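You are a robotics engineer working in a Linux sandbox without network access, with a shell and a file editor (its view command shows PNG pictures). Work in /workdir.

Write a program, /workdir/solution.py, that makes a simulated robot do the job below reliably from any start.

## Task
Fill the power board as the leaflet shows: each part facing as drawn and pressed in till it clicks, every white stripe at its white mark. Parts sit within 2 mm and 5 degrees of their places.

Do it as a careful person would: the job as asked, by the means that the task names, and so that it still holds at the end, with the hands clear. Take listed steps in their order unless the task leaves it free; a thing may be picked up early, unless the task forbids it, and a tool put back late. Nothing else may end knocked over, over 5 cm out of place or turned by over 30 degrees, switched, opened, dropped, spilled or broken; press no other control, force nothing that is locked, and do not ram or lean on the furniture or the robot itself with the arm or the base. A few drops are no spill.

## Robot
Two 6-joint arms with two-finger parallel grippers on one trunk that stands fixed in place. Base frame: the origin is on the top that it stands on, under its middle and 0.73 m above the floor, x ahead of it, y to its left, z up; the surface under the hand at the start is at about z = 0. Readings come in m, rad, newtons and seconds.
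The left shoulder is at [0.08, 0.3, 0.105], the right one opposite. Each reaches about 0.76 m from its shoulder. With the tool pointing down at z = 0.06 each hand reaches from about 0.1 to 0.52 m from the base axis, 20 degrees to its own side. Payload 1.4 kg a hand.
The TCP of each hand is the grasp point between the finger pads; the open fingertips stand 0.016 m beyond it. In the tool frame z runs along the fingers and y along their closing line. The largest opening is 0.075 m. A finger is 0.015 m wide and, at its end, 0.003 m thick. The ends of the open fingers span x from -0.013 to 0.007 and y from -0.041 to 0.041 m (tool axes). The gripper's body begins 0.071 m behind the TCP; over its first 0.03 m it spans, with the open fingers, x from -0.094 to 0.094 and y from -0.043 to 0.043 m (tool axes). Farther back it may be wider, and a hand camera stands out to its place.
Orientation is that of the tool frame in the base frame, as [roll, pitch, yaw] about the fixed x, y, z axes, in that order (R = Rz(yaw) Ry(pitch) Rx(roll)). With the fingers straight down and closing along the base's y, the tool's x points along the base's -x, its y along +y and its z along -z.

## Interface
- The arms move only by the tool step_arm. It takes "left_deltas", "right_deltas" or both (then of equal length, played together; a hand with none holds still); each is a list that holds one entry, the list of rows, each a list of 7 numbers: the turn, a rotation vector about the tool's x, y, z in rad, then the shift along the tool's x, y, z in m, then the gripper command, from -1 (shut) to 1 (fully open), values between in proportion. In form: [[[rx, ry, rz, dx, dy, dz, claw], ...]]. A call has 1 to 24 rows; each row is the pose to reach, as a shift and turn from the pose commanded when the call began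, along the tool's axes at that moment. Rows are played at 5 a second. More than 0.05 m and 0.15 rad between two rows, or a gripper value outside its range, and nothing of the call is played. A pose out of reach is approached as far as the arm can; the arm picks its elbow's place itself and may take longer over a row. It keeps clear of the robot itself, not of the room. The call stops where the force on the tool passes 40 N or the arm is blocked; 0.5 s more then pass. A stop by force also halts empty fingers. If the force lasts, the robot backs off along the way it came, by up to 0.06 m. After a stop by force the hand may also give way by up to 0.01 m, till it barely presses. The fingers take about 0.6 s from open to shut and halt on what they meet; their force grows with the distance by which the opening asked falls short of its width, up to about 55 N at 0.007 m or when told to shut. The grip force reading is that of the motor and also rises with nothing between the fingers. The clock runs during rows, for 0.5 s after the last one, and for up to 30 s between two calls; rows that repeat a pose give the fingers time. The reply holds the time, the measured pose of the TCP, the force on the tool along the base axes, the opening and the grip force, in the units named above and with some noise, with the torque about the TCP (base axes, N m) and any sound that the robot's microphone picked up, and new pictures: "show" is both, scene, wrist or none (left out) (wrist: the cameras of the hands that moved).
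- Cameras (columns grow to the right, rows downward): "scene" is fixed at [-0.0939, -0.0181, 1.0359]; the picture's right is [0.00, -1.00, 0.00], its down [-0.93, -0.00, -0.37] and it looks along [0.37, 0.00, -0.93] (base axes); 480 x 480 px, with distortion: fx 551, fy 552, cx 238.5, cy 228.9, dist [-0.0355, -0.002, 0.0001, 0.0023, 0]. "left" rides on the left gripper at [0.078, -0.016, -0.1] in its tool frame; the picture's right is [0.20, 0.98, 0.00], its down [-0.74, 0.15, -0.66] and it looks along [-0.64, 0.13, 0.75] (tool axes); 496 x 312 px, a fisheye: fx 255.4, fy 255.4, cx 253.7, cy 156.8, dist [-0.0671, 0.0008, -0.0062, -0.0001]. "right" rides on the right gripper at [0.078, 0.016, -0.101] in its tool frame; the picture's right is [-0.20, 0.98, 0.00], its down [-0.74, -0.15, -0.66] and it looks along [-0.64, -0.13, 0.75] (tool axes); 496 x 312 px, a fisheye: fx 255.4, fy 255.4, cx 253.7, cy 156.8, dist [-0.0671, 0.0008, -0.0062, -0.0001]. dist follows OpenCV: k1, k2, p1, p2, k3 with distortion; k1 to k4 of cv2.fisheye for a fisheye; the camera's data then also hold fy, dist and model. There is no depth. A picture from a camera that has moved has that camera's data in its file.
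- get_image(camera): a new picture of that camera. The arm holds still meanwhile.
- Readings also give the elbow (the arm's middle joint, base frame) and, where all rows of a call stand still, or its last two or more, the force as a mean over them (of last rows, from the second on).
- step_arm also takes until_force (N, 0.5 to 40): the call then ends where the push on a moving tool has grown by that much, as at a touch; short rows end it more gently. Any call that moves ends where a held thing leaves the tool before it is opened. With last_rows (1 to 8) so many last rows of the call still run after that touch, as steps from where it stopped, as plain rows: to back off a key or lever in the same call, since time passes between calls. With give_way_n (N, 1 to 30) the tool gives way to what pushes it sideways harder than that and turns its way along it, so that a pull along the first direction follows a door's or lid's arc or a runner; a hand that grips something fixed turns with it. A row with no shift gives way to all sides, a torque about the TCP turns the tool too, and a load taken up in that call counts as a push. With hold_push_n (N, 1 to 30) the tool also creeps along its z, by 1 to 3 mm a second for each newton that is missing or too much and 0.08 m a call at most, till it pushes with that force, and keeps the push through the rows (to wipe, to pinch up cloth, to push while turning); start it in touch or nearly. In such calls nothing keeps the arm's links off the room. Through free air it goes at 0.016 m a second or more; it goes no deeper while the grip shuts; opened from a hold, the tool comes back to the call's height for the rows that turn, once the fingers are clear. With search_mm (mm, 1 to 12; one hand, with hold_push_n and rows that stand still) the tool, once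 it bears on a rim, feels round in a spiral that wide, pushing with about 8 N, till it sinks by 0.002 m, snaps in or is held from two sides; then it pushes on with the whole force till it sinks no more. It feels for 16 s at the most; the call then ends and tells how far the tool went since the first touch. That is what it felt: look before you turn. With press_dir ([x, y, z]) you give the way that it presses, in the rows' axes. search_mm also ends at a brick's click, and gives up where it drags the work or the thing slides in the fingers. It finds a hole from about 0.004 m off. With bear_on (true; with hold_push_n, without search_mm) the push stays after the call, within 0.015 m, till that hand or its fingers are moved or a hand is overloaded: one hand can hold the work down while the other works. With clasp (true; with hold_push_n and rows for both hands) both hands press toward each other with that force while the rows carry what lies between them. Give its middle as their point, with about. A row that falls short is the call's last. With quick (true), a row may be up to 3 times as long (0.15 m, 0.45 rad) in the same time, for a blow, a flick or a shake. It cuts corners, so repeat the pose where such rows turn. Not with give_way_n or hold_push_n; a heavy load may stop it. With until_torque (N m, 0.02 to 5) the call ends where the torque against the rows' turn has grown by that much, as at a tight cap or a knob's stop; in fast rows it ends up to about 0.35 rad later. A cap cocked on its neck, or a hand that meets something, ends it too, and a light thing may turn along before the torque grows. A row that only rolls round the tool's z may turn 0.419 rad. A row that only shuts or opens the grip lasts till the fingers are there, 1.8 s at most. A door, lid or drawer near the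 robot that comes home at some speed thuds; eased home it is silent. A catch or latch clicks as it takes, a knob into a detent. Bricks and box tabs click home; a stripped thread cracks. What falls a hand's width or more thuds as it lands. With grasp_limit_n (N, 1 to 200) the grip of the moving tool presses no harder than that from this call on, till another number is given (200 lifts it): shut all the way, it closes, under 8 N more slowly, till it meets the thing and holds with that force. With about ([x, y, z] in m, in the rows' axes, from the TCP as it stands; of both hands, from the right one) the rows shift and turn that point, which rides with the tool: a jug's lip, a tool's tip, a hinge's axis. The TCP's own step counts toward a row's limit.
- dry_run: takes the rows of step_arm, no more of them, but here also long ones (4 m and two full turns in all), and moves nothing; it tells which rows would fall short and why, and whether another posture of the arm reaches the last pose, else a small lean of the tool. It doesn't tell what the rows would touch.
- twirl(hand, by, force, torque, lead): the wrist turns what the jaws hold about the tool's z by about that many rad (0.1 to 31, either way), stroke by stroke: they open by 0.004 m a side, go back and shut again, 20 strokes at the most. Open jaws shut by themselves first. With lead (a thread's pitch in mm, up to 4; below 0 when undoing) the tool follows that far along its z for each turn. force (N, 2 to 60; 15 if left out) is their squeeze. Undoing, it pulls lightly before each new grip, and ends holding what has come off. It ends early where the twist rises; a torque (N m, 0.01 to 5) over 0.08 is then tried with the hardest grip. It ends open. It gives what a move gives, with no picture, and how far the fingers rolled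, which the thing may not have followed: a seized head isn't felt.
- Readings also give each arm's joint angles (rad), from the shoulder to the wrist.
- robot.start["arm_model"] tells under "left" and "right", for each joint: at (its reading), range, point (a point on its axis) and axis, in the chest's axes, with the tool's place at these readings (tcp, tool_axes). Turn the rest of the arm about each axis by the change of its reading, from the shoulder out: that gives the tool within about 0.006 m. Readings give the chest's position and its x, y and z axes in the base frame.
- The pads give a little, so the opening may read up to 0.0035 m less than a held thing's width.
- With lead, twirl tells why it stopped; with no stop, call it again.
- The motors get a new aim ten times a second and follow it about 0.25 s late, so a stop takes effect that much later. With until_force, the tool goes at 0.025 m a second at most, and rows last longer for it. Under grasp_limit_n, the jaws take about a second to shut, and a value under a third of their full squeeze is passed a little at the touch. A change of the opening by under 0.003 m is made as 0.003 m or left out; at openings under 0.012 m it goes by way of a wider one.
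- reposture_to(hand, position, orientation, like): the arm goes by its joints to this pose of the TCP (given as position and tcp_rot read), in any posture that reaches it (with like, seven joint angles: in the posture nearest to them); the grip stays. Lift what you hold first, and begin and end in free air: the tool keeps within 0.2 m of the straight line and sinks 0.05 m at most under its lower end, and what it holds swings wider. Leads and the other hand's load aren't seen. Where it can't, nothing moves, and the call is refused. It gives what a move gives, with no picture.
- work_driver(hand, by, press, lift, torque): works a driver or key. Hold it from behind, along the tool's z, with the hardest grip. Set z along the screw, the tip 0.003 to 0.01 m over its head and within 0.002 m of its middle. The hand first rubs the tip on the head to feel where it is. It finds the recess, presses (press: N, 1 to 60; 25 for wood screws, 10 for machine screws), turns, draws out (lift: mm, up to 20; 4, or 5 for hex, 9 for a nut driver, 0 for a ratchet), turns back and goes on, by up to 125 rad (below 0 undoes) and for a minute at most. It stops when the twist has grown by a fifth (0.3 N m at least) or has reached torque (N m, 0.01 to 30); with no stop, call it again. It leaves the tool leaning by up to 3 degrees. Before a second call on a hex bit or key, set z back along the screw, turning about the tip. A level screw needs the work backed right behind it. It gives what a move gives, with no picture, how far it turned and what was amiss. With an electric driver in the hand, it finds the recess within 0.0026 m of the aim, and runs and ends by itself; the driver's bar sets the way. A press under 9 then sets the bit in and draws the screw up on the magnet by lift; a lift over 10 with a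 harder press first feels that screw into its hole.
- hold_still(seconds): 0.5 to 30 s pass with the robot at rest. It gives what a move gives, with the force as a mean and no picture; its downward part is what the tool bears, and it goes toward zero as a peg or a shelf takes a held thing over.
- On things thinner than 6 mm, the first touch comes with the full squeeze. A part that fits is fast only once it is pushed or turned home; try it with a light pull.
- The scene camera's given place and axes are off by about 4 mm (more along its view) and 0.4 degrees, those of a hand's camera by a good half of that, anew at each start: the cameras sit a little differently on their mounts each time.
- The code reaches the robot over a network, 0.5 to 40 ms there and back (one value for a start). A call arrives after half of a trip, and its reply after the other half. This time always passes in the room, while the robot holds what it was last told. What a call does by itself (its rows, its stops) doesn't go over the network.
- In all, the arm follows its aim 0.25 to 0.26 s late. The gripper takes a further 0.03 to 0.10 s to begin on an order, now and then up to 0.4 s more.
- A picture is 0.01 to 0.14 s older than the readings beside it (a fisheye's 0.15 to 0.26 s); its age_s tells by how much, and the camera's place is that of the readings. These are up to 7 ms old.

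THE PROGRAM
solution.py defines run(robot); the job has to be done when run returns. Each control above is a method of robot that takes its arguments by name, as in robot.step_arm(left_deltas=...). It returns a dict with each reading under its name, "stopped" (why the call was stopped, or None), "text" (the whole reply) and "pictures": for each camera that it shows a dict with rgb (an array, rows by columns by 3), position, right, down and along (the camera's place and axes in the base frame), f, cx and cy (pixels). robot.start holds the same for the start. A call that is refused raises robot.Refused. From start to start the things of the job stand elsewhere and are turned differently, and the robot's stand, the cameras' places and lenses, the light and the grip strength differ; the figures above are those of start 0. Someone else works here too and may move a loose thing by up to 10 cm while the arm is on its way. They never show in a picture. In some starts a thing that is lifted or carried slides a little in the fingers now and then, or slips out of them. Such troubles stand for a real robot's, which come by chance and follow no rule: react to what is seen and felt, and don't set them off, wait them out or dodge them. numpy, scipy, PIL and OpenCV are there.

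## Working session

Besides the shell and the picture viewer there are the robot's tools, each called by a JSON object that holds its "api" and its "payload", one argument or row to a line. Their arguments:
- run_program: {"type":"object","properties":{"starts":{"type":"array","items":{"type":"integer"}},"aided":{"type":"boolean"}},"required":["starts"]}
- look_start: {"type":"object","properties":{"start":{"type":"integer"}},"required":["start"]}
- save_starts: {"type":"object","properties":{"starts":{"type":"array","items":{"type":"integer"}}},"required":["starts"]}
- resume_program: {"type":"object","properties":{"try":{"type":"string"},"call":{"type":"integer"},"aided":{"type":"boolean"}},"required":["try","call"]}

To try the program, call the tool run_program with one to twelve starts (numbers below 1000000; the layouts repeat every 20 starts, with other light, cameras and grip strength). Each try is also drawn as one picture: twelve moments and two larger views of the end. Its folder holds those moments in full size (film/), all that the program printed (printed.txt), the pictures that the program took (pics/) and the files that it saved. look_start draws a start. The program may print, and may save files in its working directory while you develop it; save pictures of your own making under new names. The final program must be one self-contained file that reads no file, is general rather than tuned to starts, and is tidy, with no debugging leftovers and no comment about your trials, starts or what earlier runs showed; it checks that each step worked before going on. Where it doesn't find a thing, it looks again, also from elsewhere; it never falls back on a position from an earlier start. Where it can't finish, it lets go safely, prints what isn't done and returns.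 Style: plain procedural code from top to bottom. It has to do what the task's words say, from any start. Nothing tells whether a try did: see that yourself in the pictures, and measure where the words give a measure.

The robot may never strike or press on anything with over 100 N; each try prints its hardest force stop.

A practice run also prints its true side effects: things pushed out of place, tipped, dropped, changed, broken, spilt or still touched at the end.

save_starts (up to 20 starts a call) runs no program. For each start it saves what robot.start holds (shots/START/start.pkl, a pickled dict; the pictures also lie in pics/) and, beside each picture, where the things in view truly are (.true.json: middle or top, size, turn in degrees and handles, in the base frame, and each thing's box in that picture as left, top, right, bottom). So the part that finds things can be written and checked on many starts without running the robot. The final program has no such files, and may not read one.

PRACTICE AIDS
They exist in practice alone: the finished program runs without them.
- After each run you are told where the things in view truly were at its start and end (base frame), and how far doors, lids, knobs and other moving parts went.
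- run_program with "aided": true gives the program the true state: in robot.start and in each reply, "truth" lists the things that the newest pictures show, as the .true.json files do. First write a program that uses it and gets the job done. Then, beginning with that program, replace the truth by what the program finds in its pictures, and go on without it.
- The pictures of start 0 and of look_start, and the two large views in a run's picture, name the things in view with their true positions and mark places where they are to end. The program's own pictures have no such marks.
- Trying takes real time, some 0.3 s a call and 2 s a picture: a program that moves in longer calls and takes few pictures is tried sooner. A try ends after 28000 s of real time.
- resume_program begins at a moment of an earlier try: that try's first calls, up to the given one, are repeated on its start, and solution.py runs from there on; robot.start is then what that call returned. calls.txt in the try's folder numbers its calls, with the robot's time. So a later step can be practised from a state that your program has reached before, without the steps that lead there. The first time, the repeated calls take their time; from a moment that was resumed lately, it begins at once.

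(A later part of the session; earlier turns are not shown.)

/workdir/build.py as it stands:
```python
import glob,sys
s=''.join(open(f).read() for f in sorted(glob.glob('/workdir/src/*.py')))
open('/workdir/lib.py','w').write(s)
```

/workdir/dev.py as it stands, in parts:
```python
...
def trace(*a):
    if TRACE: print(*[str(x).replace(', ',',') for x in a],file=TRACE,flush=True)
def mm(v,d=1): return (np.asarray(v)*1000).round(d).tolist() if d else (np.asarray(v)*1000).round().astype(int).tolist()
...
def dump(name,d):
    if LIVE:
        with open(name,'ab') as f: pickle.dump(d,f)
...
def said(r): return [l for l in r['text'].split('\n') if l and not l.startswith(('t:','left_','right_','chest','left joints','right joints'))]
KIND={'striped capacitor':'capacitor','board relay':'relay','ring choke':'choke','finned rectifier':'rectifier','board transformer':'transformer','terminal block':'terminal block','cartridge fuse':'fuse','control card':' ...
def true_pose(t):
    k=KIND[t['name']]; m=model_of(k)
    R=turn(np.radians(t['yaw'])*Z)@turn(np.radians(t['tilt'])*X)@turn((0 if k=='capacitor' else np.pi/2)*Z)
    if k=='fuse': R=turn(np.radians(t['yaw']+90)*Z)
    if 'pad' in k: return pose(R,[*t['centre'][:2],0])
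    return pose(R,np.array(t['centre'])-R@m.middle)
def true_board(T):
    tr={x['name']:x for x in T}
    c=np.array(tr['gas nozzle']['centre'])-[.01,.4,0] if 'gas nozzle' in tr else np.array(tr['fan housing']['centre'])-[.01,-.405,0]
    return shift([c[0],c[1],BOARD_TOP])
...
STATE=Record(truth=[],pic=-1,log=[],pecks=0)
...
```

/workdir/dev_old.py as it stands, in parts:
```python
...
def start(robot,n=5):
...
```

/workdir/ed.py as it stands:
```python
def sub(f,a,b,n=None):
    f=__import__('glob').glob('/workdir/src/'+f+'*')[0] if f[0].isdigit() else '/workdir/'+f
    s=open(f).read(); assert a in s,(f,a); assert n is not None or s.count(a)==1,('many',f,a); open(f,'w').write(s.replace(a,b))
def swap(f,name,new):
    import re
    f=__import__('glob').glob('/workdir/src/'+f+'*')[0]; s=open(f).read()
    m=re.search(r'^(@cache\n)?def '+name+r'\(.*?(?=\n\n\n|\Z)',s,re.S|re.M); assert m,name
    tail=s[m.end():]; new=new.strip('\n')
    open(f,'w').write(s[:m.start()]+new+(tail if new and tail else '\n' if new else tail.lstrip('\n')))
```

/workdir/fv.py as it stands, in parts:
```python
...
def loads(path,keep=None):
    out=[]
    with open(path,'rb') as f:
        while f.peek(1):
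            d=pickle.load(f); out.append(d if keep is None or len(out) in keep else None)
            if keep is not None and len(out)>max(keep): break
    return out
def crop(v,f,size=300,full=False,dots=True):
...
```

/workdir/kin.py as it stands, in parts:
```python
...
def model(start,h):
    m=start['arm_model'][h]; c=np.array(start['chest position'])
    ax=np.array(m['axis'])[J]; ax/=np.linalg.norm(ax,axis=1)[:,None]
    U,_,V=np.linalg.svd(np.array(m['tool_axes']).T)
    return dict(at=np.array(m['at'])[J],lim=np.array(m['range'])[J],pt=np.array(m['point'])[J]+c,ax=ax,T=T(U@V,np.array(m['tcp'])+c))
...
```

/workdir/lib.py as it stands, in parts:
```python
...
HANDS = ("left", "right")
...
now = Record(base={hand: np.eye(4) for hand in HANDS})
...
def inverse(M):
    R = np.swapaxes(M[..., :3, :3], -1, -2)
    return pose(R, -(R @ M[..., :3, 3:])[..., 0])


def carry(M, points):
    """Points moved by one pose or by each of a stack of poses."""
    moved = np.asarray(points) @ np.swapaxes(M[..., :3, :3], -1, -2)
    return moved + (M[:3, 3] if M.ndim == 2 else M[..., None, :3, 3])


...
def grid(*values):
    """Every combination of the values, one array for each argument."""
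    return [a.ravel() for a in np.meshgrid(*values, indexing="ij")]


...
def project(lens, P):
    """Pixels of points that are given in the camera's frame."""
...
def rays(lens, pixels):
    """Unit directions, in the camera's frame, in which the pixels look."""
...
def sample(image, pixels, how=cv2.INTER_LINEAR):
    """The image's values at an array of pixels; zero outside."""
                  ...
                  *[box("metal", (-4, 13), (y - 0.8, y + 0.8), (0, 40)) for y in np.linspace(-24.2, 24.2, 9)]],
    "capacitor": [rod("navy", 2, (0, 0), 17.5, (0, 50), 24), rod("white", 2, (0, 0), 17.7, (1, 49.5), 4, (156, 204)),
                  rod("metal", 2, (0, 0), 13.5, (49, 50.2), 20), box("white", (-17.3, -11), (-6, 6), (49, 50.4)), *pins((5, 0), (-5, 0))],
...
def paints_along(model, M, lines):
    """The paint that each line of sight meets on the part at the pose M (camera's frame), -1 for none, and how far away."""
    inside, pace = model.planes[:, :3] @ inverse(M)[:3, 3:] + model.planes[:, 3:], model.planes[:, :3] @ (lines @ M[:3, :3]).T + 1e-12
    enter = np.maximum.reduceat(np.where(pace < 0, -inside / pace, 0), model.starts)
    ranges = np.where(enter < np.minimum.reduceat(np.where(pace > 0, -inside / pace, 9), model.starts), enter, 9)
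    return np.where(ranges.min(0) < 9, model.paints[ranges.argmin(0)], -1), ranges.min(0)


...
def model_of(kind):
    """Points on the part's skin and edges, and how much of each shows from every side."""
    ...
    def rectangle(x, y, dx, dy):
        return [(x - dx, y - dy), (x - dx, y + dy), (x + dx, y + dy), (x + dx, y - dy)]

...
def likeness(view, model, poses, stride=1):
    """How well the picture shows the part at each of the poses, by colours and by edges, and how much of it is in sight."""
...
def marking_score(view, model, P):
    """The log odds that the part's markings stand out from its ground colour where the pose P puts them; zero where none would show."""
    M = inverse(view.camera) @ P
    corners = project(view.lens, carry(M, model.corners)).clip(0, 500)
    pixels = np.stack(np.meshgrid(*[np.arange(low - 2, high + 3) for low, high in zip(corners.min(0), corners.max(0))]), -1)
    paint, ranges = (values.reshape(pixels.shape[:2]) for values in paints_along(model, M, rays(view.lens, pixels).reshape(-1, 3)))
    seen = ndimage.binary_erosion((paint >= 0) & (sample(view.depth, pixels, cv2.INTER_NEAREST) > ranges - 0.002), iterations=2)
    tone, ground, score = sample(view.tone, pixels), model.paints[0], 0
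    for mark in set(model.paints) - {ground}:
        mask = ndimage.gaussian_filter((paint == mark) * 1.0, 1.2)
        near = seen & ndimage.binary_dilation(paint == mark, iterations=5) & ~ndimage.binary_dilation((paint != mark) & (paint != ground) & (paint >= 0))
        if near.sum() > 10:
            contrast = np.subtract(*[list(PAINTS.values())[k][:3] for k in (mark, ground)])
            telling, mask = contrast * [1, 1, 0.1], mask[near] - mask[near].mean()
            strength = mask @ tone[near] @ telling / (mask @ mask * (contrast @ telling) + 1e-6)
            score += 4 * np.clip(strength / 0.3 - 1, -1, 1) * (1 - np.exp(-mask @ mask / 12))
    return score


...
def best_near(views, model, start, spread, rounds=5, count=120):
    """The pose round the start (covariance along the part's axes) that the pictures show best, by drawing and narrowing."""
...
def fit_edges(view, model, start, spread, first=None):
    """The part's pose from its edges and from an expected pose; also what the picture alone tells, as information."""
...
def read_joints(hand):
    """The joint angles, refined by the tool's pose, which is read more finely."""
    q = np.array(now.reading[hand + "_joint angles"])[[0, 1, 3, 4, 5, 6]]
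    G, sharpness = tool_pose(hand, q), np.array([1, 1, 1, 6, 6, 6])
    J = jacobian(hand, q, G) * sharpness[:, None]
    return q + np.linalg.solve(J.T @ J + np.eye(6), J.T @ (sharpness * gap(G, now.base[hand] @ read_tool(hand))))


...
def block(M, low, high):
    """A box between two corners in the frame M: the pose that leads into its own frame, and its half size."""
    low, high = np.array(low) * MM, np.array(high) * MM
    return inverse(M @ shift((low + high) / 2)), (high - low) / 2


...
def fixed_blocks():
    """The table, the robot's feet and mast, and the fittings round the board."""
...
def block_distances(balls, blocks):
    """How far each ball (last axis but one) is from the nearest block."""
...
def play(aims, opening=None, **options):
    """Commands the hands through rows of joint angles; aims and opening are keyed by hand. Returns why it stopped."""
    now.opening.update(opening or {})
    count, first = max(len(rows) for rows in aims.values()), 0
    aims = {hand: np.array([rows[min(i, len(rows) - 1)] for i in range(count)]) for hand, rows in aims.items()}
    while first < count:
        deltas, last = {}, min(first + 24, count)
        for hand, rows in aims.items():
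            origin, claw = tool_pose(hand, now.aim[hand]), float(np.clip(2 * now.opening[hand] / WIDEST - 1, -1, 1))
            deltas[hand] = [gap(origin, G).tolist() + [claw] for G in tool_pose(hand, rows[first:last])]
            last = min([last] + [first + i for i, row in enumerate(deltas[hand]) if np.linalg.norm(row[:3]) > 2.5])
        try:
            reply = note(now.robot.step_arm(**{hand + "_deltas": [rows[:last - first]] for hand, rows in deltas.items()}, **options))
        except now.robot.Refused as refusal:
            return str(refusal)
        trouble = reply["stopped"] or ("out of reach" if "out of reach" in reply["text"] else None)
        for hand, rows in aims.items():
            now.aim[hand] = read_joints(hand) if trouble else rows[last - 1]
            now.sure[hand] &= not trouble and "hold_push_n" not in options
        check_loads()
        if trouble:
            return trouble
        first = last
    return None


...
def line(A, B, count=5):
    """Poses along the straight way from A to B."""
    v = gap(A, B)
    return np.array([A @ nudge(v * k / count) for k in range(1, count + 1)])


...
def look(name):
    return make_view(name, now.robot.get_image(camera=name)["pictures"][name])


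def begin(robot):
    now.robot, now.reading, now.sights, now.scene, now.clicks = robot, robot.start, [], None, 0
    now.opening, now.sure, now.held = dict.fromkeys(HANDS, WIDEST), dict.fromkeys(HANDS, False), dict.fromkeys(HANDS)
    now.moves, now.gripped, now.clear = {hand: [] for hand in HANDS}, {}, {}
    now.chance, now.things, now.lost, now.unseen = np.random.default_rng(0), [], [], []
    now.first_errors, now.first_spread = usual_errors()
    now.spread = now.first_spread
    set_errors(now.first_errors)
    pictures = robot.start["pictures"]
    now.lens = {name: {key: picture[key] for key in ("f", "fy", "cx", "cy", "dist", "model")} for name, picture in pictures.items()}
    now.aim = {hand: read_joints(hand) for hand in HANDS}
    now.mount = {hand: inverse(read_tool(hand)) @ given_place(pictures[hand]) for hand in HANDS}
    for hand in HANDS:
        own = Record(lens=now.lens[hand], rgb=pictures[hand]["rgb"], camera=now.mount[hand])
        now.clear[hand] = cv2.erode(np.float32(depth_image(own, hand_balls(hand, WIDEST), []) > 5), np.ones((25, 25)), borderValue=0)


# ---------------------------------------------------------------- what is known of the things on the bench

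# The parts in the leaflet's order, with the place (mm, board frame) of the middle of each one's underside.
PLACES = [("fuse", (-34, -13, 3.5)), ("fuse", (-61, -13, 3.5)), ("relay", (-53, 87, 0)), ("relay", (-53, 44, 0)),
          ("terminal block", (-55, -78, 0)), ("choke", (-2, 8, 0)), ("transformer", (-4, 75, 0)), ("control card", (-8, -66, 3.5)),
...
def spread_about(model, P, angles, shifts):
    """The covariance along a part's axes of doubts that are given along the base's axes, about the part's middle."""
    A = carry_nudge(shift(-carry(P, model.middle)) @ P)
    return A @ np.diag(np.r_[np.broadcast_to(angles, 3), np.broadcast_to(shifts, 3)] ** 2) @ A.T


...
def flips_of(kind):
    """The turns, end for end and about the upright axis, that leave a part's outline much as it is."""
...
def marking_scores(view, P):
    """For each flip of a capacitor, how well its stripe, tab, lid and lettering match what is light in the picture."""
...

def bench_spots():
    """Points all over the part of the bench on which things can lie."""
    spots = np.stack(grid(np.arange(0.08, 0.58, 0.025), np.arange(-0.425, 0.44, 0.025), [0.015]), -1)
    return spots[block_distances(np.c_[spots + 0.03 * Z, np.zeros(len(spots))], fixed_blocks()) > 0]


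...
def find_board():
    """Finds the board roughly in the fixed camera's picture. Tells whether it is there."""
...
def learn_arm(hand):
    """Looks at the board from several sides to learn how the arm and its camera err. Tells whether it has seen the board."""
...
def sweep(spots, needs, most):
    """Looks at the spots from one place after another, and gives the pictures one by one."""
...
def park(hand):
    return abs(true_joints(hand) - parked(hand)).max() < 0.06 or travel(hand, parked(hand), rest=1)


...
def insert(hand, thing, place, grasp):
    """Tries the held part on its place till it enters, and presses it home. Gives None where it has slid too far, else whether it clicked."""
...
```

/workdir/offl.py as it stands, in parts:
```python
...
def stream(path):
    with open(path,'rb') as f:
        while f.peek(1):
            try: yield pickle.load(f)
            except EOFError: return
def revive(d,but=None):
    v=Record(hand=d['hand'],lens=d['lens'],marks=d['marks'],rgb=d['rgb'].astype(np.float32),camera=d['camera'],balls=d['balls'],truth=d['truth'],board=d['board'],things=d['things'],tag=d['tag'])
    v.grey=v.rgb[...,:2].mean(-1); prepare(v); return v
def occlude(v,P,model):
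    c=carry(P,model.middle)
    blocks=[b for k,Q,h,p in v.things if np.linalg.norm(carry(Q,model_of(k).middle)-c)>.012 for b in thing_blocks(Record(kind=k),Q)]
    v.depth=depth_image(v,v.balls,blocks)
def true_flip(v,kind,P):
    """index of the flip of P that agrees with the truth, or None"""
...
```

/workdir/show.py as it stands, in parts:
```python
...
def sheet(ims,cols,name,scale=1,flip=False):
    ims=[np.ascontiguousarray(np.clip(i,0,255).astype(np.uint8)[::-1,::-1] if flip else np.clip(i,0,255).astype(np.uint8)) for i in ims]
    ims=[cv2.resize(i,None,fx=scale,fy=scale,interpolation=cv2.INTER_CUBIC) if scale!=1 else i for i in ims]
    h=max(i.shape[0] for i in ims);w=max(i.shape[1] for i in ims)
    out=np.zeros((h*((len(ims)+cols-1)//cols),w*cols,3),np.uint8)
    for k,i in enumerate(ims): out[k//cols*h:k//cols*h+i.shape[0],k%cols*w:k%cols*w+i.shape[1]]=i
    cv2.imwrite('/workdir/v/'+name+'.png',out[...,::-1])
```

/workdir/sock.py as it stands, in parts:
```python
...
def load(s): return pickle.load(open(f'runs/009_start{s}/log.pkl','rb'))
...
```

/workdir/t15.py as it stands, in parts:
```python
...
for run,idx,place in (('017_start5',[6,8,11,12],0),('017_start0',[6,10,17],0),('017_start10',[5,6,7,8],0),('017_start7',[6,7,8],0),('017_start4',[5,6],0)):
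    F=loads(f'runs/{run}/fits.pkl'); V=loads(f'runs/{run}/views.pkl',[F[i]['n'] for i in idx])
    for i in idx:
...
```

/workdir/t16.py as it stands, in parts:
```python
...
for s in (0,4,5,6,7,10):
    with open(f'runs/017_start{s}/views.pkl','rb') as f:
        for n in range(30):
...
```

View /workdir/v/a.png

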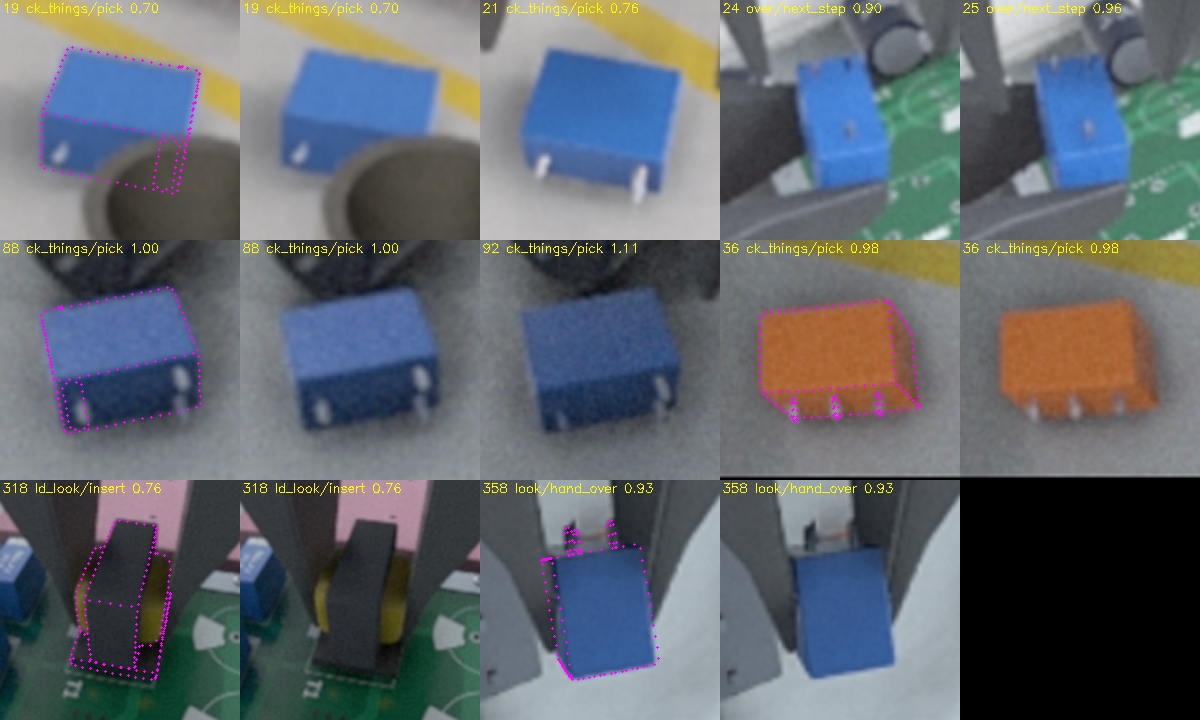

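```bash
cd /workdir && cat > /tmp/c.py <<'E'
from offl import *
import collections
def parts(view, model, P):
    M = inverse(view.camera) @ P
    corners = project(view.lens, carry(M, model.corners)).clip(0, 500)
    pixels = np.stack(np.meshgrid(*[np.arange(low - 2, high + 3) for low, high in zip(corners.min(0), corners.max(0))]), -1)
    paint, ranges = (values.reshape(pixels.shape[:2]) for values in paints_along(model, M, rays(view.lens, pixels).reshape(-1, 3)))
    seen = ndimage.binary_erosion((paint >= 0) & (sample(view.depth, pixels, cv2.INTER_NEAREST) > ranges - 0.002), iterations=2)
    tone, ground, score = sample(view.tone, pixels), model.paints[0], 0
    for mark in set(model.paints) - {ground}:
        mask = ndimage.gaussian_filter((paint == mark) * 1.0, 1.3)
        near = seen & ndimage.binary_dilation(paint == mark, iterations=5) & ~ndimage.binary_dilation((paint != mark) & (paint != ground) & (paint >= 0))
        if near.sum() > 10:
            contrast = np.subtract(*[list(PAINTS.values())[k][:3] for k in (mark, ground)])
            telling, mask = contrast * [1, 1, 0.1], mask[near] - mask[near].mean()
            val=tone[near] @ telling/(contrast @ telling); val-=val.mean()
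            yield list(PAINTS)[mark], mask@val/(mask@mask+1e-6), mask@val/np.sqrt((mask@mask)*(val@val)+1e-9), mask@mask
now.chance=np.random.default_rng(0)
S=pickle.load(open('/tmp/flipset.pkl','rb')); R=collections.defaultdict(list)
for o in S:
    f=o['f']; k=f['kind']
    if k in('capacitor','choke') or f['score']<.15: continue
    v=revive(o['v']); m=model_of(k); P=f['P']; occlude(v,P,m)
    t=true_flip(v,k,P)
    if t is None: continue
    for i,M in enumerate(P@flips_of(k)):
        for name,a,c,s in parts(v,m,M): R[k,name].append((i==t,a,c,s))
im=np.full((600,1500,3),255,np.uint8)
for n,(key,r) in enumerate(sorted(R.items())):
    x0,y0=n%5*300,n//5*300; cv2.putText(im,str(key),(x0+3,y0+12),0,.42,(0,0,0)); cv2.line(im,(x0+100,y0),(x0+100,y0+300),(200,200,200));cv2.line(im,(x0,y0+200),(x0+299,y0+200),(200,200,200)); cv2.line(im,(x0+200,y0),(x0+200,y0+300),(230,230,230));cv2.line(im,(x0,y0+110),(x0+299,y0+110),(230,230,230));cv2.rectangle(im,(x0,y0),(x0+300,y0+300),(0,0,0))
    for t,a,c,s in r: cv2.circle(im,(int(x0+100+100*np.clip(a,-1,1.95)),int(y0+200-180*max(c,-.5))),int(min(1+np.sqrt(s),9)),(0,160,0) if t else (0,0,255),1)
cv2.imwrite('v/a.png',im)
E
PYTHONPATH=.:$PYTHONPATH python /tmp/c.py
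```

```text
(no output)
```

View /workdir/v/a.png

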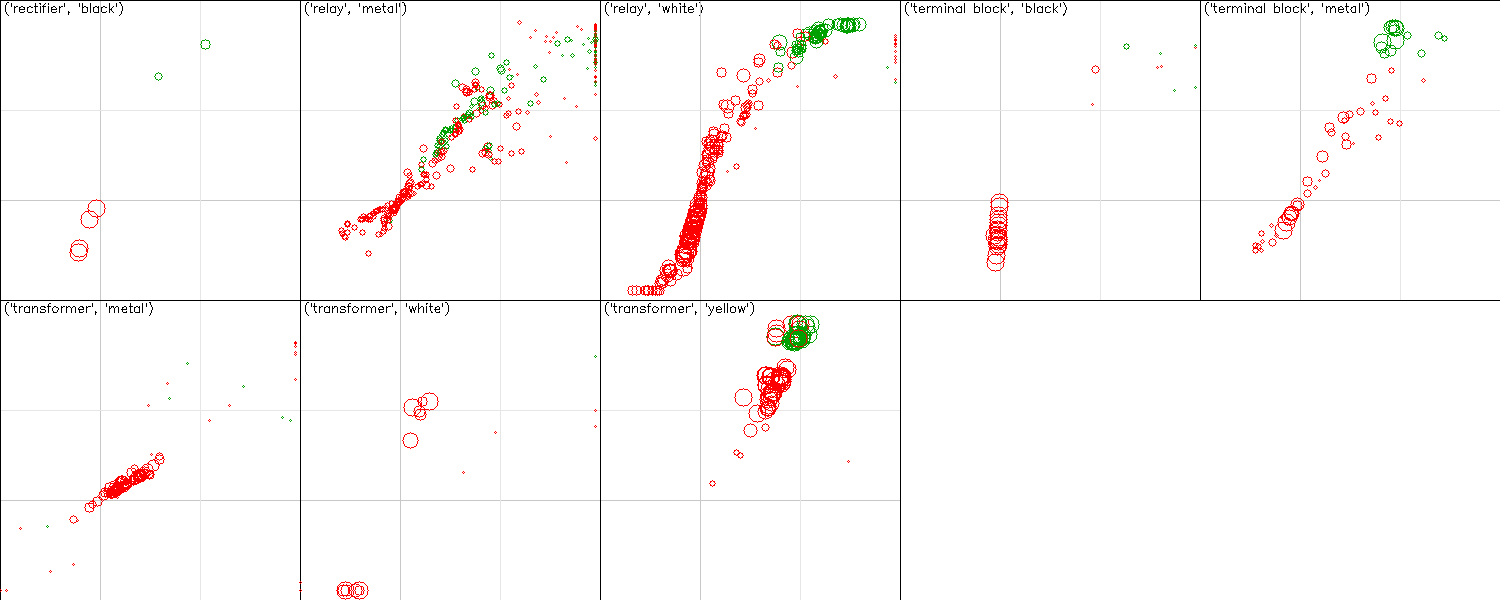

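```bash
cd /workdir && cat > /tmp/e.py <<'E'
from ed import *
sub('15','''            telling, mask = contrast * [1, 1, 0.1], mask[near] - mask[near].mean()
            strength = mask @ tone[near] @ telling / (mask @ mask * (contrast @ telling) + 1e-6)
            score += 4 * np.clip(strength / 0.3 - 1, -1, 1) * (1 - np.exp(-mask @ mask / 12))''','''            telling = contrast * [1, 1, 0.1]
            wanted, found = (values - values.mean() for values in (mask[near], tone[near] @ telling / (contrast @ telling)))
            size, overlap = wanted @ wanted + 1e-6, max(wanted @ found, 0)
            match = min(overlap / size, 1) * overlap / np.sqrt(size * (found @ found) + 1e-9)
            score += 4 * np.clip((match - 0.5) / 0.25, -1, 1) * size ** 2 / (size ** 2 + 100)''')
sub('15','(paint == mark) * 1.0, 1.2)','(paint == mark) * 1.0, 1.3)')
E
PYTHONPATH=. python /tmp/e.py && python build.py && cat > /tmp/b.py <<'E'
from offl import *
import collections
now.chance=np.random.default_rng(0)
S=pickle.load(open('/tmp/flipset.pkl','rb')); R=[]
for o in S:
    f=o['f']; k=f['kind']
    if k=='capacitor' or f['score']<.15: continue
    v=revive(o['v']); m=model_of(k); P=f['P']; occlude(v,P,m)
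    t=true_flip(v,k,P)
    if t is None: continue
    poses=np.array([fit_edges(v,m,M,spread_about(m,M,.03,.002),best_near([v],m,M,spread_about(m,M,.03,.002),3,60))[0] for i,M in enumerate(P@flips_of(k))])
    a=np.array([marking_score(v,m,M) for M in poses]); b=likeness(v,m,poses)[0]
    mar=lambda sc: ((sc[[2,3]] if t<2 else sc[[0,1]]) if k=='choke' else np.delete(sc,t)).max()-sc[t]
    R.append((k,o['s'],o['i'],f['tag'],t,a.round(1),b.round(2),mar(a),mar(b)))
for k in set(r[0] for r in R):
    m=np.array([r[7:] for r in R if r[0]==k]); print(k,len(m),*np.percentile(m,[0,10,25,50,75,90,100],axis=0).T.round(2))
for r in R:
    if r[7]>.7 or r[8]>.1: print(*r[:7])
E
time PYTHONPATH=.:$PYTHONPATH python /tmp/b.py
```

```text
choke 30 [-7.82 -5.88 -5.12 -3.25 -2.23 -0.95  1.43] [-1.04 -0.62 -0.31 -0.25 -0.14 -0.08  0.1 ]
terminal block 14 [-6.98 -5.55 -5.41 -3.76 -2.3  -1.44 -0.69] [-0.23 -0.21 -0.2  -0.12 -0.07 -0.03  0.02]
relay 122 [-5.88 -4.76 -3.46 -1.81 -0.58  0.05  3.92] [-0.29 -0.17 -0.06  0.    0.07  0.11  0.44]
rectifier 2 [-3.47 -3.15 -2.67 -1.86 -1.06 -0.57 -0.25] [-0.03 -0.03 -0.02 -0.01 -0.    0.    0.  ]
transformer 41 [-3.92 -3.56 -0.   -0.    0.    0.    0.35] [-0.12 -0.07 -0.03  0.04  0.06  0.07  0.09]
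relay 6 90 check_things/pick 2 [-3.1  1.5  0.8  0.2] [1.18 1.15 1.14 1.12]
relay 6 97 hand_over/next_step 0 [ 0.9 -1.3 -3.7 -3.2] [0.91 0.92 1.04 1.01]
relay 6 98 hand_over/next_step 0 [-1.3 -2.1 -3.9 -3.5] [0.75 0.77 0.79 0.86]
choke 6 192 hold_look/insert 1 [ 0.2 -4.  -3.1 -5.6] [0.6  0.49 0.28 0.25]
choke 6 259 hold_look/hand_over 1 [-1.7 -1.6 -0.2 -0.6] [0.62 0.65 0.37 0.34]
relay 10 20 check_things/pick 3 [ 1.7 -1.4  0.4  0.3] [0.67 0.49 0.7  0.57]
relay 10 21 check_things/pick 3 [ 0.5 -2.1  0.6  1.1] [0.77 0.55 0.8  0.67]
relay 10 24 hand_over/next_step 3 [ 3.2 -3.7 -1.   0.5] [0.95 0.79 0.84 0.62]
relay 10 25 hand_over/next_step 3 [ 3.4 -3.8 -1.3 -0.5] [0.99 0.85 0.93 0.54]
relay 10 30 hold_look/press 3 [-3.3 -3.9 -2.7 -1.6] [0.5  0.53 0.49 0.35]
relay 10 36 hold_look/press 3 [-3.3 -3.9 -2.4  0.4] [0.53 0.57 0.46 0.41]
relay 10 42 hold_look/press 3 [-3.3 -3.9 -2.9 -0.1] [0.44 0.47 0.42 0.35]
relay 10 54 hold_look/press 3 [-3.3 -3.9 -2.7  0.3] [0.41 0.4  0.33 0.29]
relay 10 60 hold_look/insert 3 [-3.3 -3.9 -2.6 -0.8] [0.37 0.36 0.34 0.24]
relay 10 72 hold_look/insert 3 [-3.2 -3.9 -2.3  0.3] [0.24 0.25 0.2  0.15]
relay 10 84 hold_look/insert 3 [-3.3 -3.9 -2.4  0.5] [0.39 0.42 0.33 0.29]
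relay 10 96 hold_look/insert 3 [-3.4 -3.9 -2.1 -1.8] [0.53 0.51 0.43 0.42]
relay 10 136 check_things/pick 3 [ 2.  -2.7  0.2  0.4] [1.08 1.1  0.97 1.01]
relay 10 140 check_things/pick 3 [ 1.7 -0.8  0.1  0.2] [0.76 0.69 0.78 0.72]
relay 10 144 hand_over/next_step 3 [ 3.6 -3.9 -1.3  0.8] [0.67 0.84 0.98 0.83]
relay 10 204 hold_look/insert 3 [-3.4 -3.9 -2.2  0.6] [0.26 0.09 0.34 0.23]
real	0m38.881s
user	0m49.189s
sys	0m0.499s
```

```bash
cd /workdir && ls runs/014_start*/ runs/016_start*/ runs/015_start*/| head -40; cat > /tmp/a.py <<'E'
from offl import *
import glob
for d in sorted(glob.glob('runs/01[4-6]*')):
    try:
        F=loads(d+'/fits.pkl'); import collections; print(d,collections.Counter(f['kind'] for f in F), F[0].keys())
    except Exception as e: print(d,repr(e)[:50])
E
PYTHONPATH=.:$PYTHONPATH python /tmp/a.py
```

```text
runs/014_start0/:
calls.txt
film
film.png
fits.pkl
peck.txt
pics
plays.pkl
printed.txt
solution.py
trace.txt

runs/014_start19/:
calls.txt
film
film.png
fits.pkl
peck.txt
pics
plays.pkl
printed.txt
solution.py
trace.txt

runs/014_start5/:
calls.txt
film
film.png
fits.pkl
peck.txt
pics
plays.pkl
printed.txt
solution.py
trace.txt

runs/014_start8/:
calls.txt
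film
film.png
runs/014_start0 TypeError('list indices must be integers or slices
runs/014_start19 TypeError('list indices must be integers or slices
runs/014_start5 TypeError('list indices must be integers or slices
runs/014_start8 TypeError('list indices must be integers or slices
runs/015_start1 FileNotFoundError(2, 'No such file or directory')
runs/015_start2 FileNotFoundError(2, 'No such file or directory')
runs/016_start0 FileNotFoundError(2, 'No such file or directory')
runs/016_start22 FileNotFoundError(2, 'No such file or directory')
```

```bash
cd /workdir && cat > /tmp/a.py <<'E'
from offl import *
import fv,show,time
now.chance=np.random.default_rng(0); m=model_of('capacitor'); ims=[]; FL=flips_of('capacitor')
for s in (0,4,5,6,7,10):
  res={}
  for n,vd in enumerate(stream(f'runs/017_start{s}/views.pkl')):
    if n==0: B=true_board(vd['truth'])
    if n>140: break
    if vd['hand']=='scene': continue
    v=None
    for t in vd['truth']:
        if t['name']!='striped capacitor': continue
        P=vd['board']@inverse(B)@true_pose(t); c=carry(inverse(vd['camera'])@P,m.middle); px=project(vd['lens'],c)
        key=tuple(np.round(t['centre'][:2],2))
        if np.linalg.norm(c)>.27 or not(30<px[0]<466 and 30<px[1]<282) or len(res.get(key,[]))>=7: continue
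        if any(np.linalg.norm(vd['camera'][:3,3]-o[3])<.01 for o in res.get(key,[])): continue
        v=v or revive(vd); occlude(v,P,m)
        if likeness(v,m,P[None])[1][0]<.7: continue
        sp=spread_about(m,P,(.02,.02,.05),(.003,.003,.001)); P=fit_edges(v,m,P,sp,best_near([v],m,P,sp))[0]
        a=marking_scores(v,P); t0=time.time(); b=np.array([marking_score(v,m,P@F) for F in FL[::3]]); dt=time.time()-t0
        k=a.argmax(); far=np.ones(144,bool); far[k//72*72+(k+np.arange(-6,7))%72]=False; kb=b.argmax()*3
        res.setdefault(key,[]).append((f"{k//72}:{k%72*5}({a[k]-a[far].max():.2f})",f"{kb//72}:{kb%72*5}({b.max():.0f},{b.max()-b[far[::3]].max():.0f})",0,vd['camera'][:3,3]))
        if s in(5,6) and len(ims)<30: im=fv.crop(vd,dict(kind='capacitor',P=P@FL[k]),240); cv2.putText(im,' '.join(res[key][-1][:2]),(2,12),0,.42,(255,255,0)); ims.append(im)
  for k,r in res.items(): print(s,*[x[0] for x in r]); print('   ',*[x[1] for x in r])
print(dt); show.sheet(ims,6,'a')
E
PYTHONPATH=.:$PYTHONPATH python /tmp/a.py
```

```text
0 0:310(0.00)
    1:225(-0,0)
0 1:330(0.04)
    0:165(-0,0)
4 0:205(0.02) 0:215(0.02) 0:265(0.05) 0:255(0.04) 1:5(0.03) 0:275(0.06) 0:285(0.06)
    0:60(-0,0) 0:45(-0,0) 1:270(-0,0) 1:30(-0,0) 0:165(-0,0) 0:90(-0,0) 0:180(-0,0)
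4 1:100(0.26)
    1:105(3,3)
5 0:290(0.21) 1:310(0.00) 0:280(0.05) 1:320(0.02)
    0:120(-0,0) 0:60(-0,0) 0:90(-0,0) 1:285(0,0)
5 0:290(0.03)
    1:345(0,0)
6 1:80(0.01) 1:75(0.01) 1:105(0.06) 1:80(0.56) 1:80(0.53) 1:90(0.30) 1:90(0.30)
    1:75(4,0) 1:75(4,0) 1:105(4,1) 1:75(4,4) 1:75(4,4) 1:90(4,4) 1:90(4,4)
6 0:85(0.06)
    0:60(4,0)
7 0:125(0.01) 1:170(0.07) 1:180(0.00) 0:20(0.00) 0:190(0.03) 1:170(0.05) 1:170(0.04)
    1:300(1,0) 1:165(4,0) 1:270(2,0) 0:15(0,0) 1:180(1,0) 1:165(4,0) 1:165(4,0)
7 1:5(0.11) 0:235(0.08)
    1:0(4,1) 0:0(3,0)
7 1:95(0.03) 1:5(0.02)
    0:75(-0,0) 0:105(0,0)
10 1:0(0.06) 1:105(0.01) 1:95(0.02)
    1:180(-0,0) 0:195(-0,0) 0:195(-0,0)
10 1:50(0.00) 0:295(0.04) 1:355(0.03) 1:355(0.17) 1:0(0.18) 1:0(0.19) 1:0(0.13)
    0:135(1,0) 0:30(0,0) 1:195(-0,0) 1:180(-0,0) 1:240(-0,0) 1:180(-0,0) 1:195(-0,0)
10 1:0(0.01) 1:100(0.02) 0:130(0.00) 0:150(0.00) 1:110(0.01) 1:120(0.01) 0:150(0.01)
    1:255(-0,0) 1:270(-0,0) 1:270(-0,0) 1:180(-0,0) 1:270(-0,0) 1:180(-0,0) 1:270(-0,0)
0.281557559967041
```

View /workdir/v/a.png

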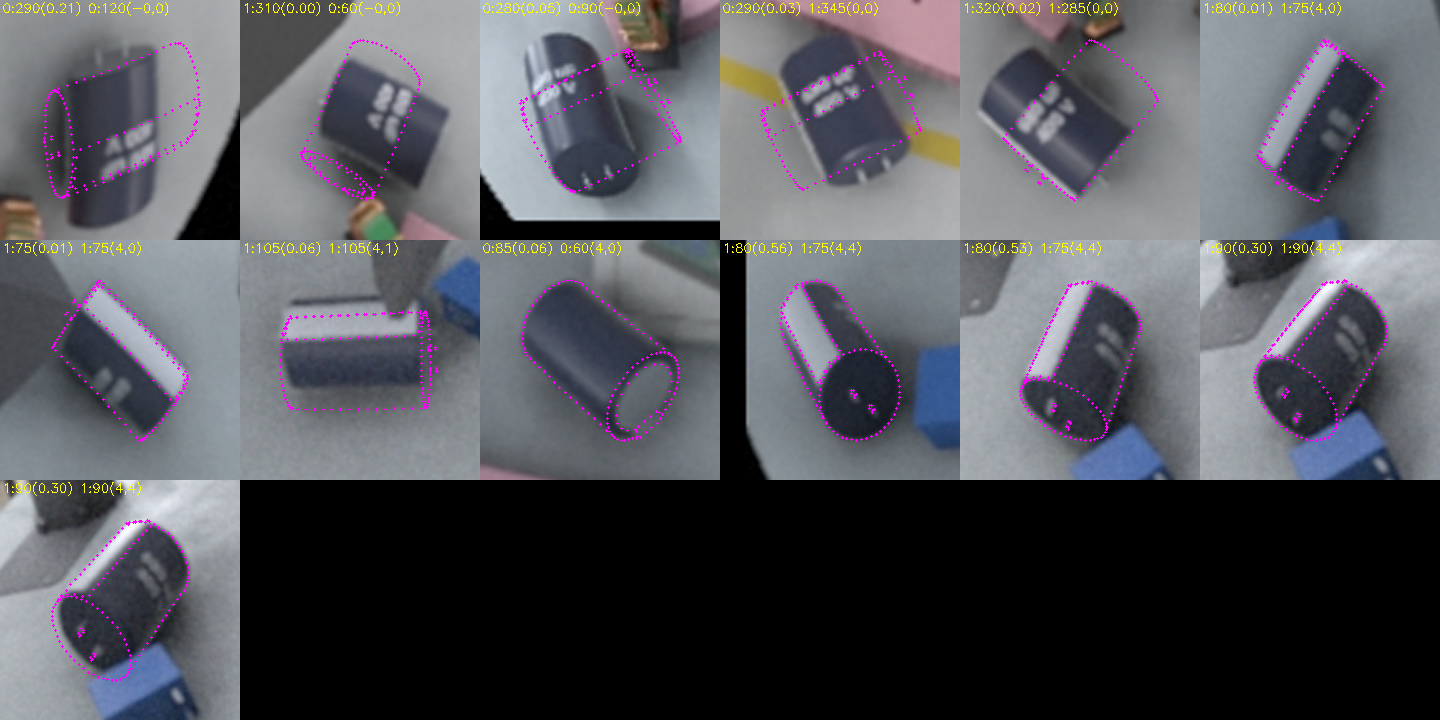

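```bash
cd /workdir && cat > /tmp/a.py <<'E'
from offl import *
import show
for s in (0,4,5,6,7,10):
    V=[]
    for n,vd in enumerate(stream(f'runs/017_start{s}/views.pkl')):
        if not any(w in vd['tag'] for w in('find_board','learn_arm','run','sweep')): break
        V.append(vd)
    pickle.dump(V,open(f'/tmp/survey{s}.pkl','wb')); print(s,[(v['hand'][0],v['tag'][:5]) for v in V].__len__())
    if s==5: show.sheet([cv2.resize(V[-11]['rgb'],(312,312))]+[v['rgb'][::-1,::-1] for v in V[-10:]]+[V[2]['rgb'][::-1,::-1]],4,'a')
E
PYTHONPATH=.:$PYTHONPATH python /tmp/a.py; cp /tmp/survey*.pkl v/; cat show.py
```

```text
0 22
4 22
5 22
6 22
7 22
10 22
import cv2,numpy as np
def sheet(ims,cols,name,scale=1,flip=False):
    ims=[np.ascontiguousarray(np.clip(i,0,255).astype(np.uint8)[::-1,::-1] if flip else np.clip(i,0,255).astype(np.uint8)) for i in ims]
    ims=[cv2.resize(i,None,fx=scale,fy=scale,interpolation=cv2.INTER_CUBIC) if scale!=1 else i for i in ims]
    h=max(i.shape[0] for i in ims);w=max(i.shape[1] for i in ims)
    out=np.zeros((h*((len(ims)+cols-1)//cols),w*cols,3),np.uint8)
    for k,i in enumerate(ims): out[k//cols*h:k//cols*h+i.shape[0],k%cols*w:k%cols*w+i.shape[1]]=i
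    cv2.imwrite('/workdir/v/'+name+'.png',out[...,::-1])
```

View /workdir/v/a.png

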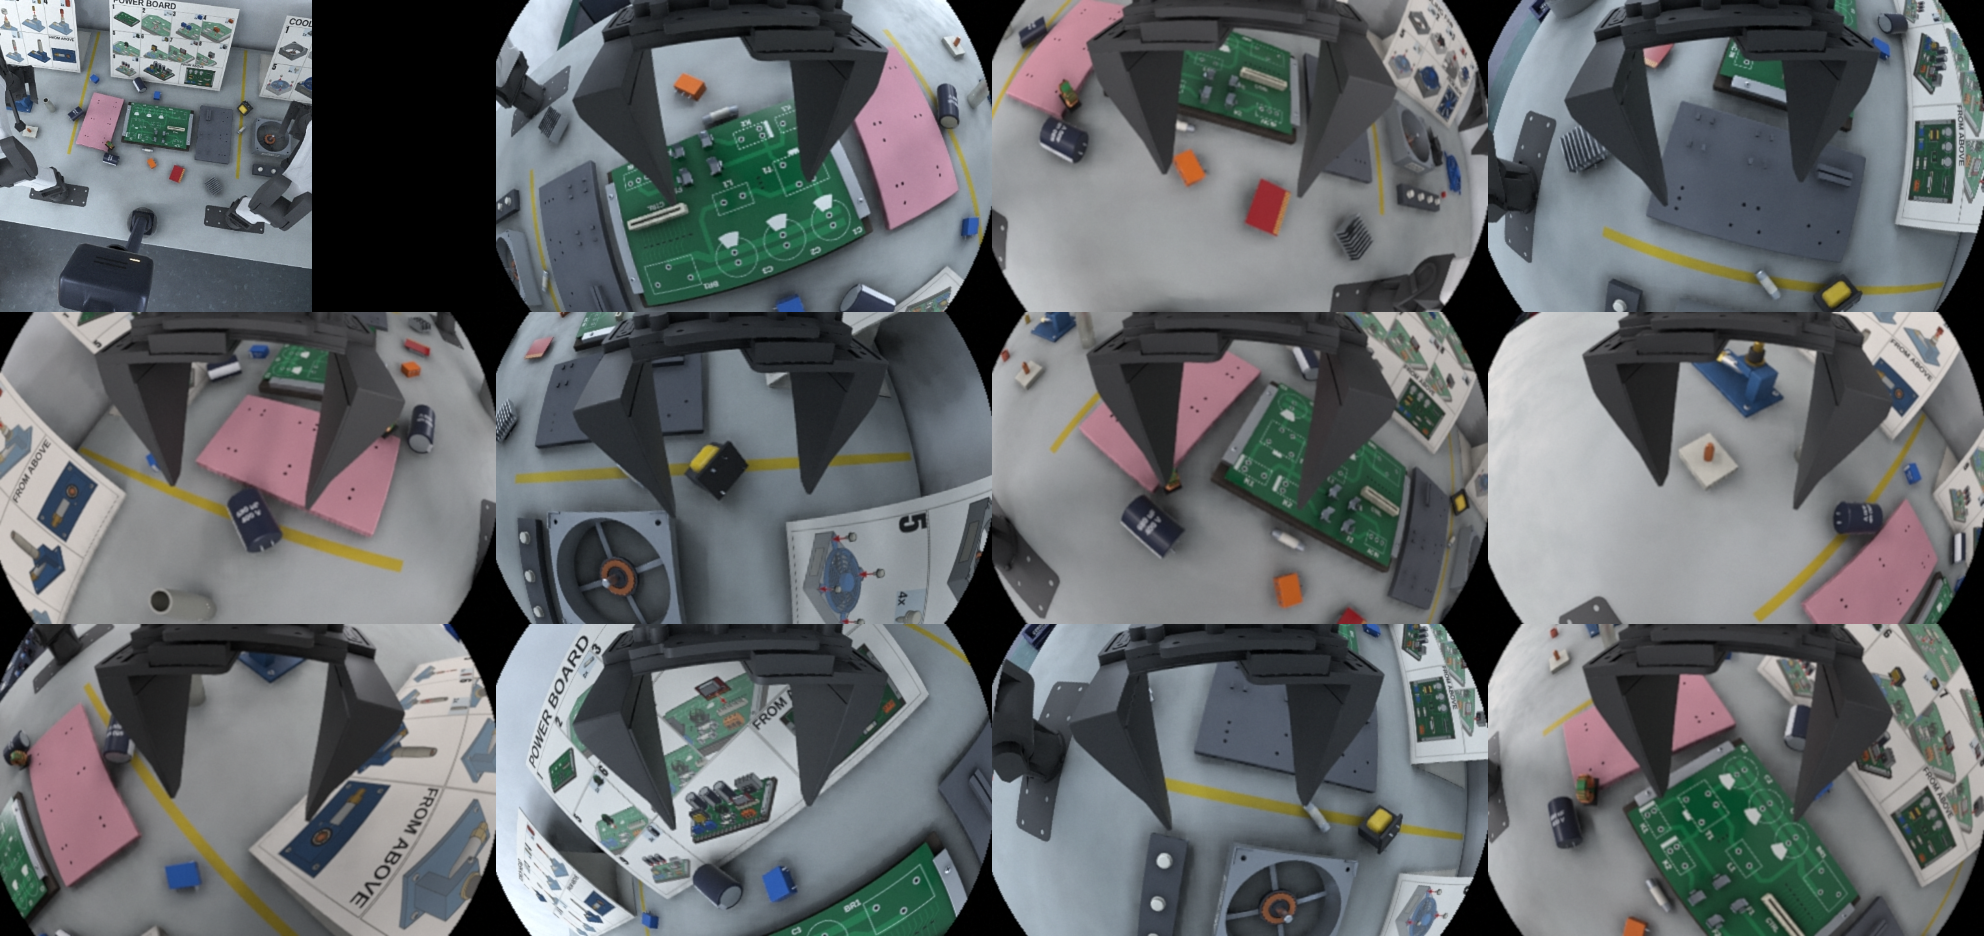

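```bash
cd /workdir && cat > /tmp/a.py <<'E'
from offl import *
import json,glob
im=np.full((620,1300,3),255,np.uint8); px=lambda x,y:(int(650-y*1000),int(620-x*1000))
for s in range(20):
    st=pickle.load(open(f'shots/{s}/start.pkl','rb')); T=[]
    for f in glob.glob(f'shots/{s}/pics/*.true.json'): T+=json.load(open(f))['things']
    B=true_board(T); seen=set()
    cv2.circle(im,px(.06,.3-B[1,3]),3,(0,0,0),-1); cv2.circle(im,px(.06,-.3-B[1,3]),3,(0,0,0),-1)
    for t in T:
        k=(t['name'],tuple(t['centre']))
        if k in seen or t['name'] not in KIND: continue
        seen.add(k)
        if 'pad' in t['name']: print(s,t['name'][:4],mm(np.array(t['centre'])-B[:3,3],0)[:2],t['yaw'],end='; '); continue
        cv2.circle(im,px(t['centre'][0]-B[0,3]+.34,t['centre'][1]-B[1,3]),3,(0,0,255) if t['centre'][2]>.023 else (255,0,0),-1)
for x0,x1,y0,y1,_ in BENCH: cv2.rectangle(im,px(x0/1000+.34,y0/1000),px(x1/1000+.34,y1/1000),(0,150,0))
cv2.line(im,px(.516,-.7),px(.516,.7),(200,200,200))
cv2.imwrite('v/a.png',im)
E
PYTHONPATH=.:$PYTHONPATH python /tmp/a.py
```

```text
0 pink [13, 187] -94.0; 0 grey [0, -205] -90.0; 1 grey [0, -205] -90.0; 2 pink [0, 205] -90.0; 2 grey [12, -189] -94.0; 3 pink [0, 205] -90.0; 4 pink [-2, 211] -88.0; 5 pink [-4, 207] -93.0; 5 grey [0, -205] -90.0; 6 pink [0, 205] -90.0; 7 grey [-13, -197] -90.0; 8 pink [0, 205] -90.0; 8 grey [0, -205] -90.0; 9 pink [0, 205] -90.0; 9 grey [0, -205] -90.0; 10 pink [0, 205] -90.0; 10 grey [0, -205] -90.0; 11 pink [0, 205] -90.0; 12 grey [0, -205] -90.0; 13 pink [0, 205] -90.0; 13 grey [49, -195] -88.0; 14 grey [0, -205] -90.0; 15 pink [0, 205] -90.0; 17 grey [0, -205] -90.0; 18 pink [0, 205] -90.0; 19 pink [0, 205] -90.0; 
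```

View /workdir/v/a.png

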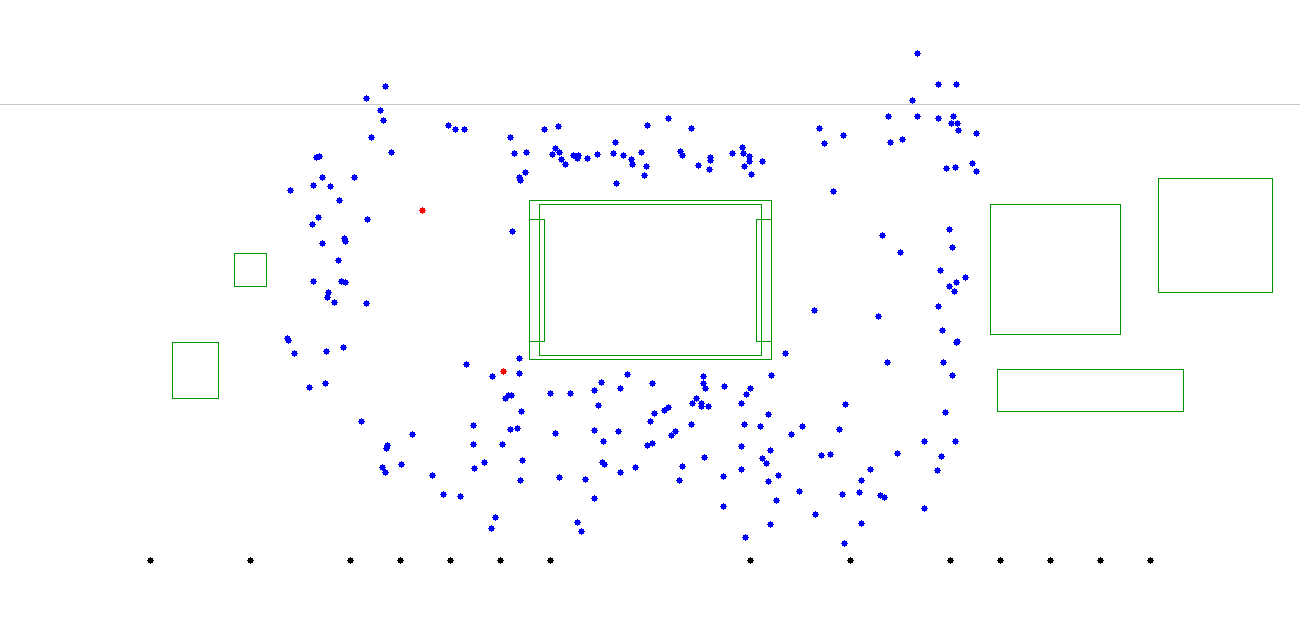

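```bash
cd /workdir && cat > /tmp/e.py <<'E'
from ed import *
swap('45','bench_spots','''def bench_spots(step=0.025, wide=0.37):
    """Points all over the part of the bench on which things can lie."""
    spots = np.stack(grid(np.arange(0.07, 0.58, step), now.errors[1] + np.arange(-wide, wide + 0.01, step), [0.015]), -1)
    return spots[block_distances(np.c_[spots + 0.03 * Z, np.zeros(len(spots))], fixed_blocks()) > 0]''')
sub('30','''        for hand, rows in aims.items():
            now.aim[hand] = read_joints(hand) if trouble else rows[last - 1]
            now.sure[hand] &= not trouble and "hold_push_n" not in options
''','''        for hand in HANDS:
            if reply["stopped"] or (trouble and hand in aims):
                now.aim[hand], now.sure[hand] = read_joints(hand), False
            elif hand in aims:
                now.aim[hand] = aims[hand][last - 1]
''')
sub('40','(-34, -13, 3.5)), ("fuse", (-61, -13, 3.5))','(-34, -12, 3.5)), ("fuse", (-61, -12, 3.5))')
E
PYTHONPATH=. python /tmp/e.py && python build.py && cp solution.py sol_stub.py && cat > solution.py <<'E'
import sys; sys.path.insert(0,'/workdir')
from dev import *
def run(robot):
  try:
    begin(robot); STATE.B=true_board(robot.start['truth']); now.unseen=[block(np.eye(4),(50,-700,0),(600,700,55))]
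    for h in HANDS: park(h)
    find_board()
    for h in HANDS: learn_arm(h); park(h)
    look('scene'); spots=bench_spots(); needs=np.ones(len(spots))
    for v in sweep(spots,needs,12): trace('needs',needs.mean().round(2),(needs>.5).sum())
    print(mm(now.errors[:3]-STATE.B[:3,3]),now.reading['t'])
  except Exception: print(traceback.format_exc()[-900:])
E
```

```text
(no output)
```

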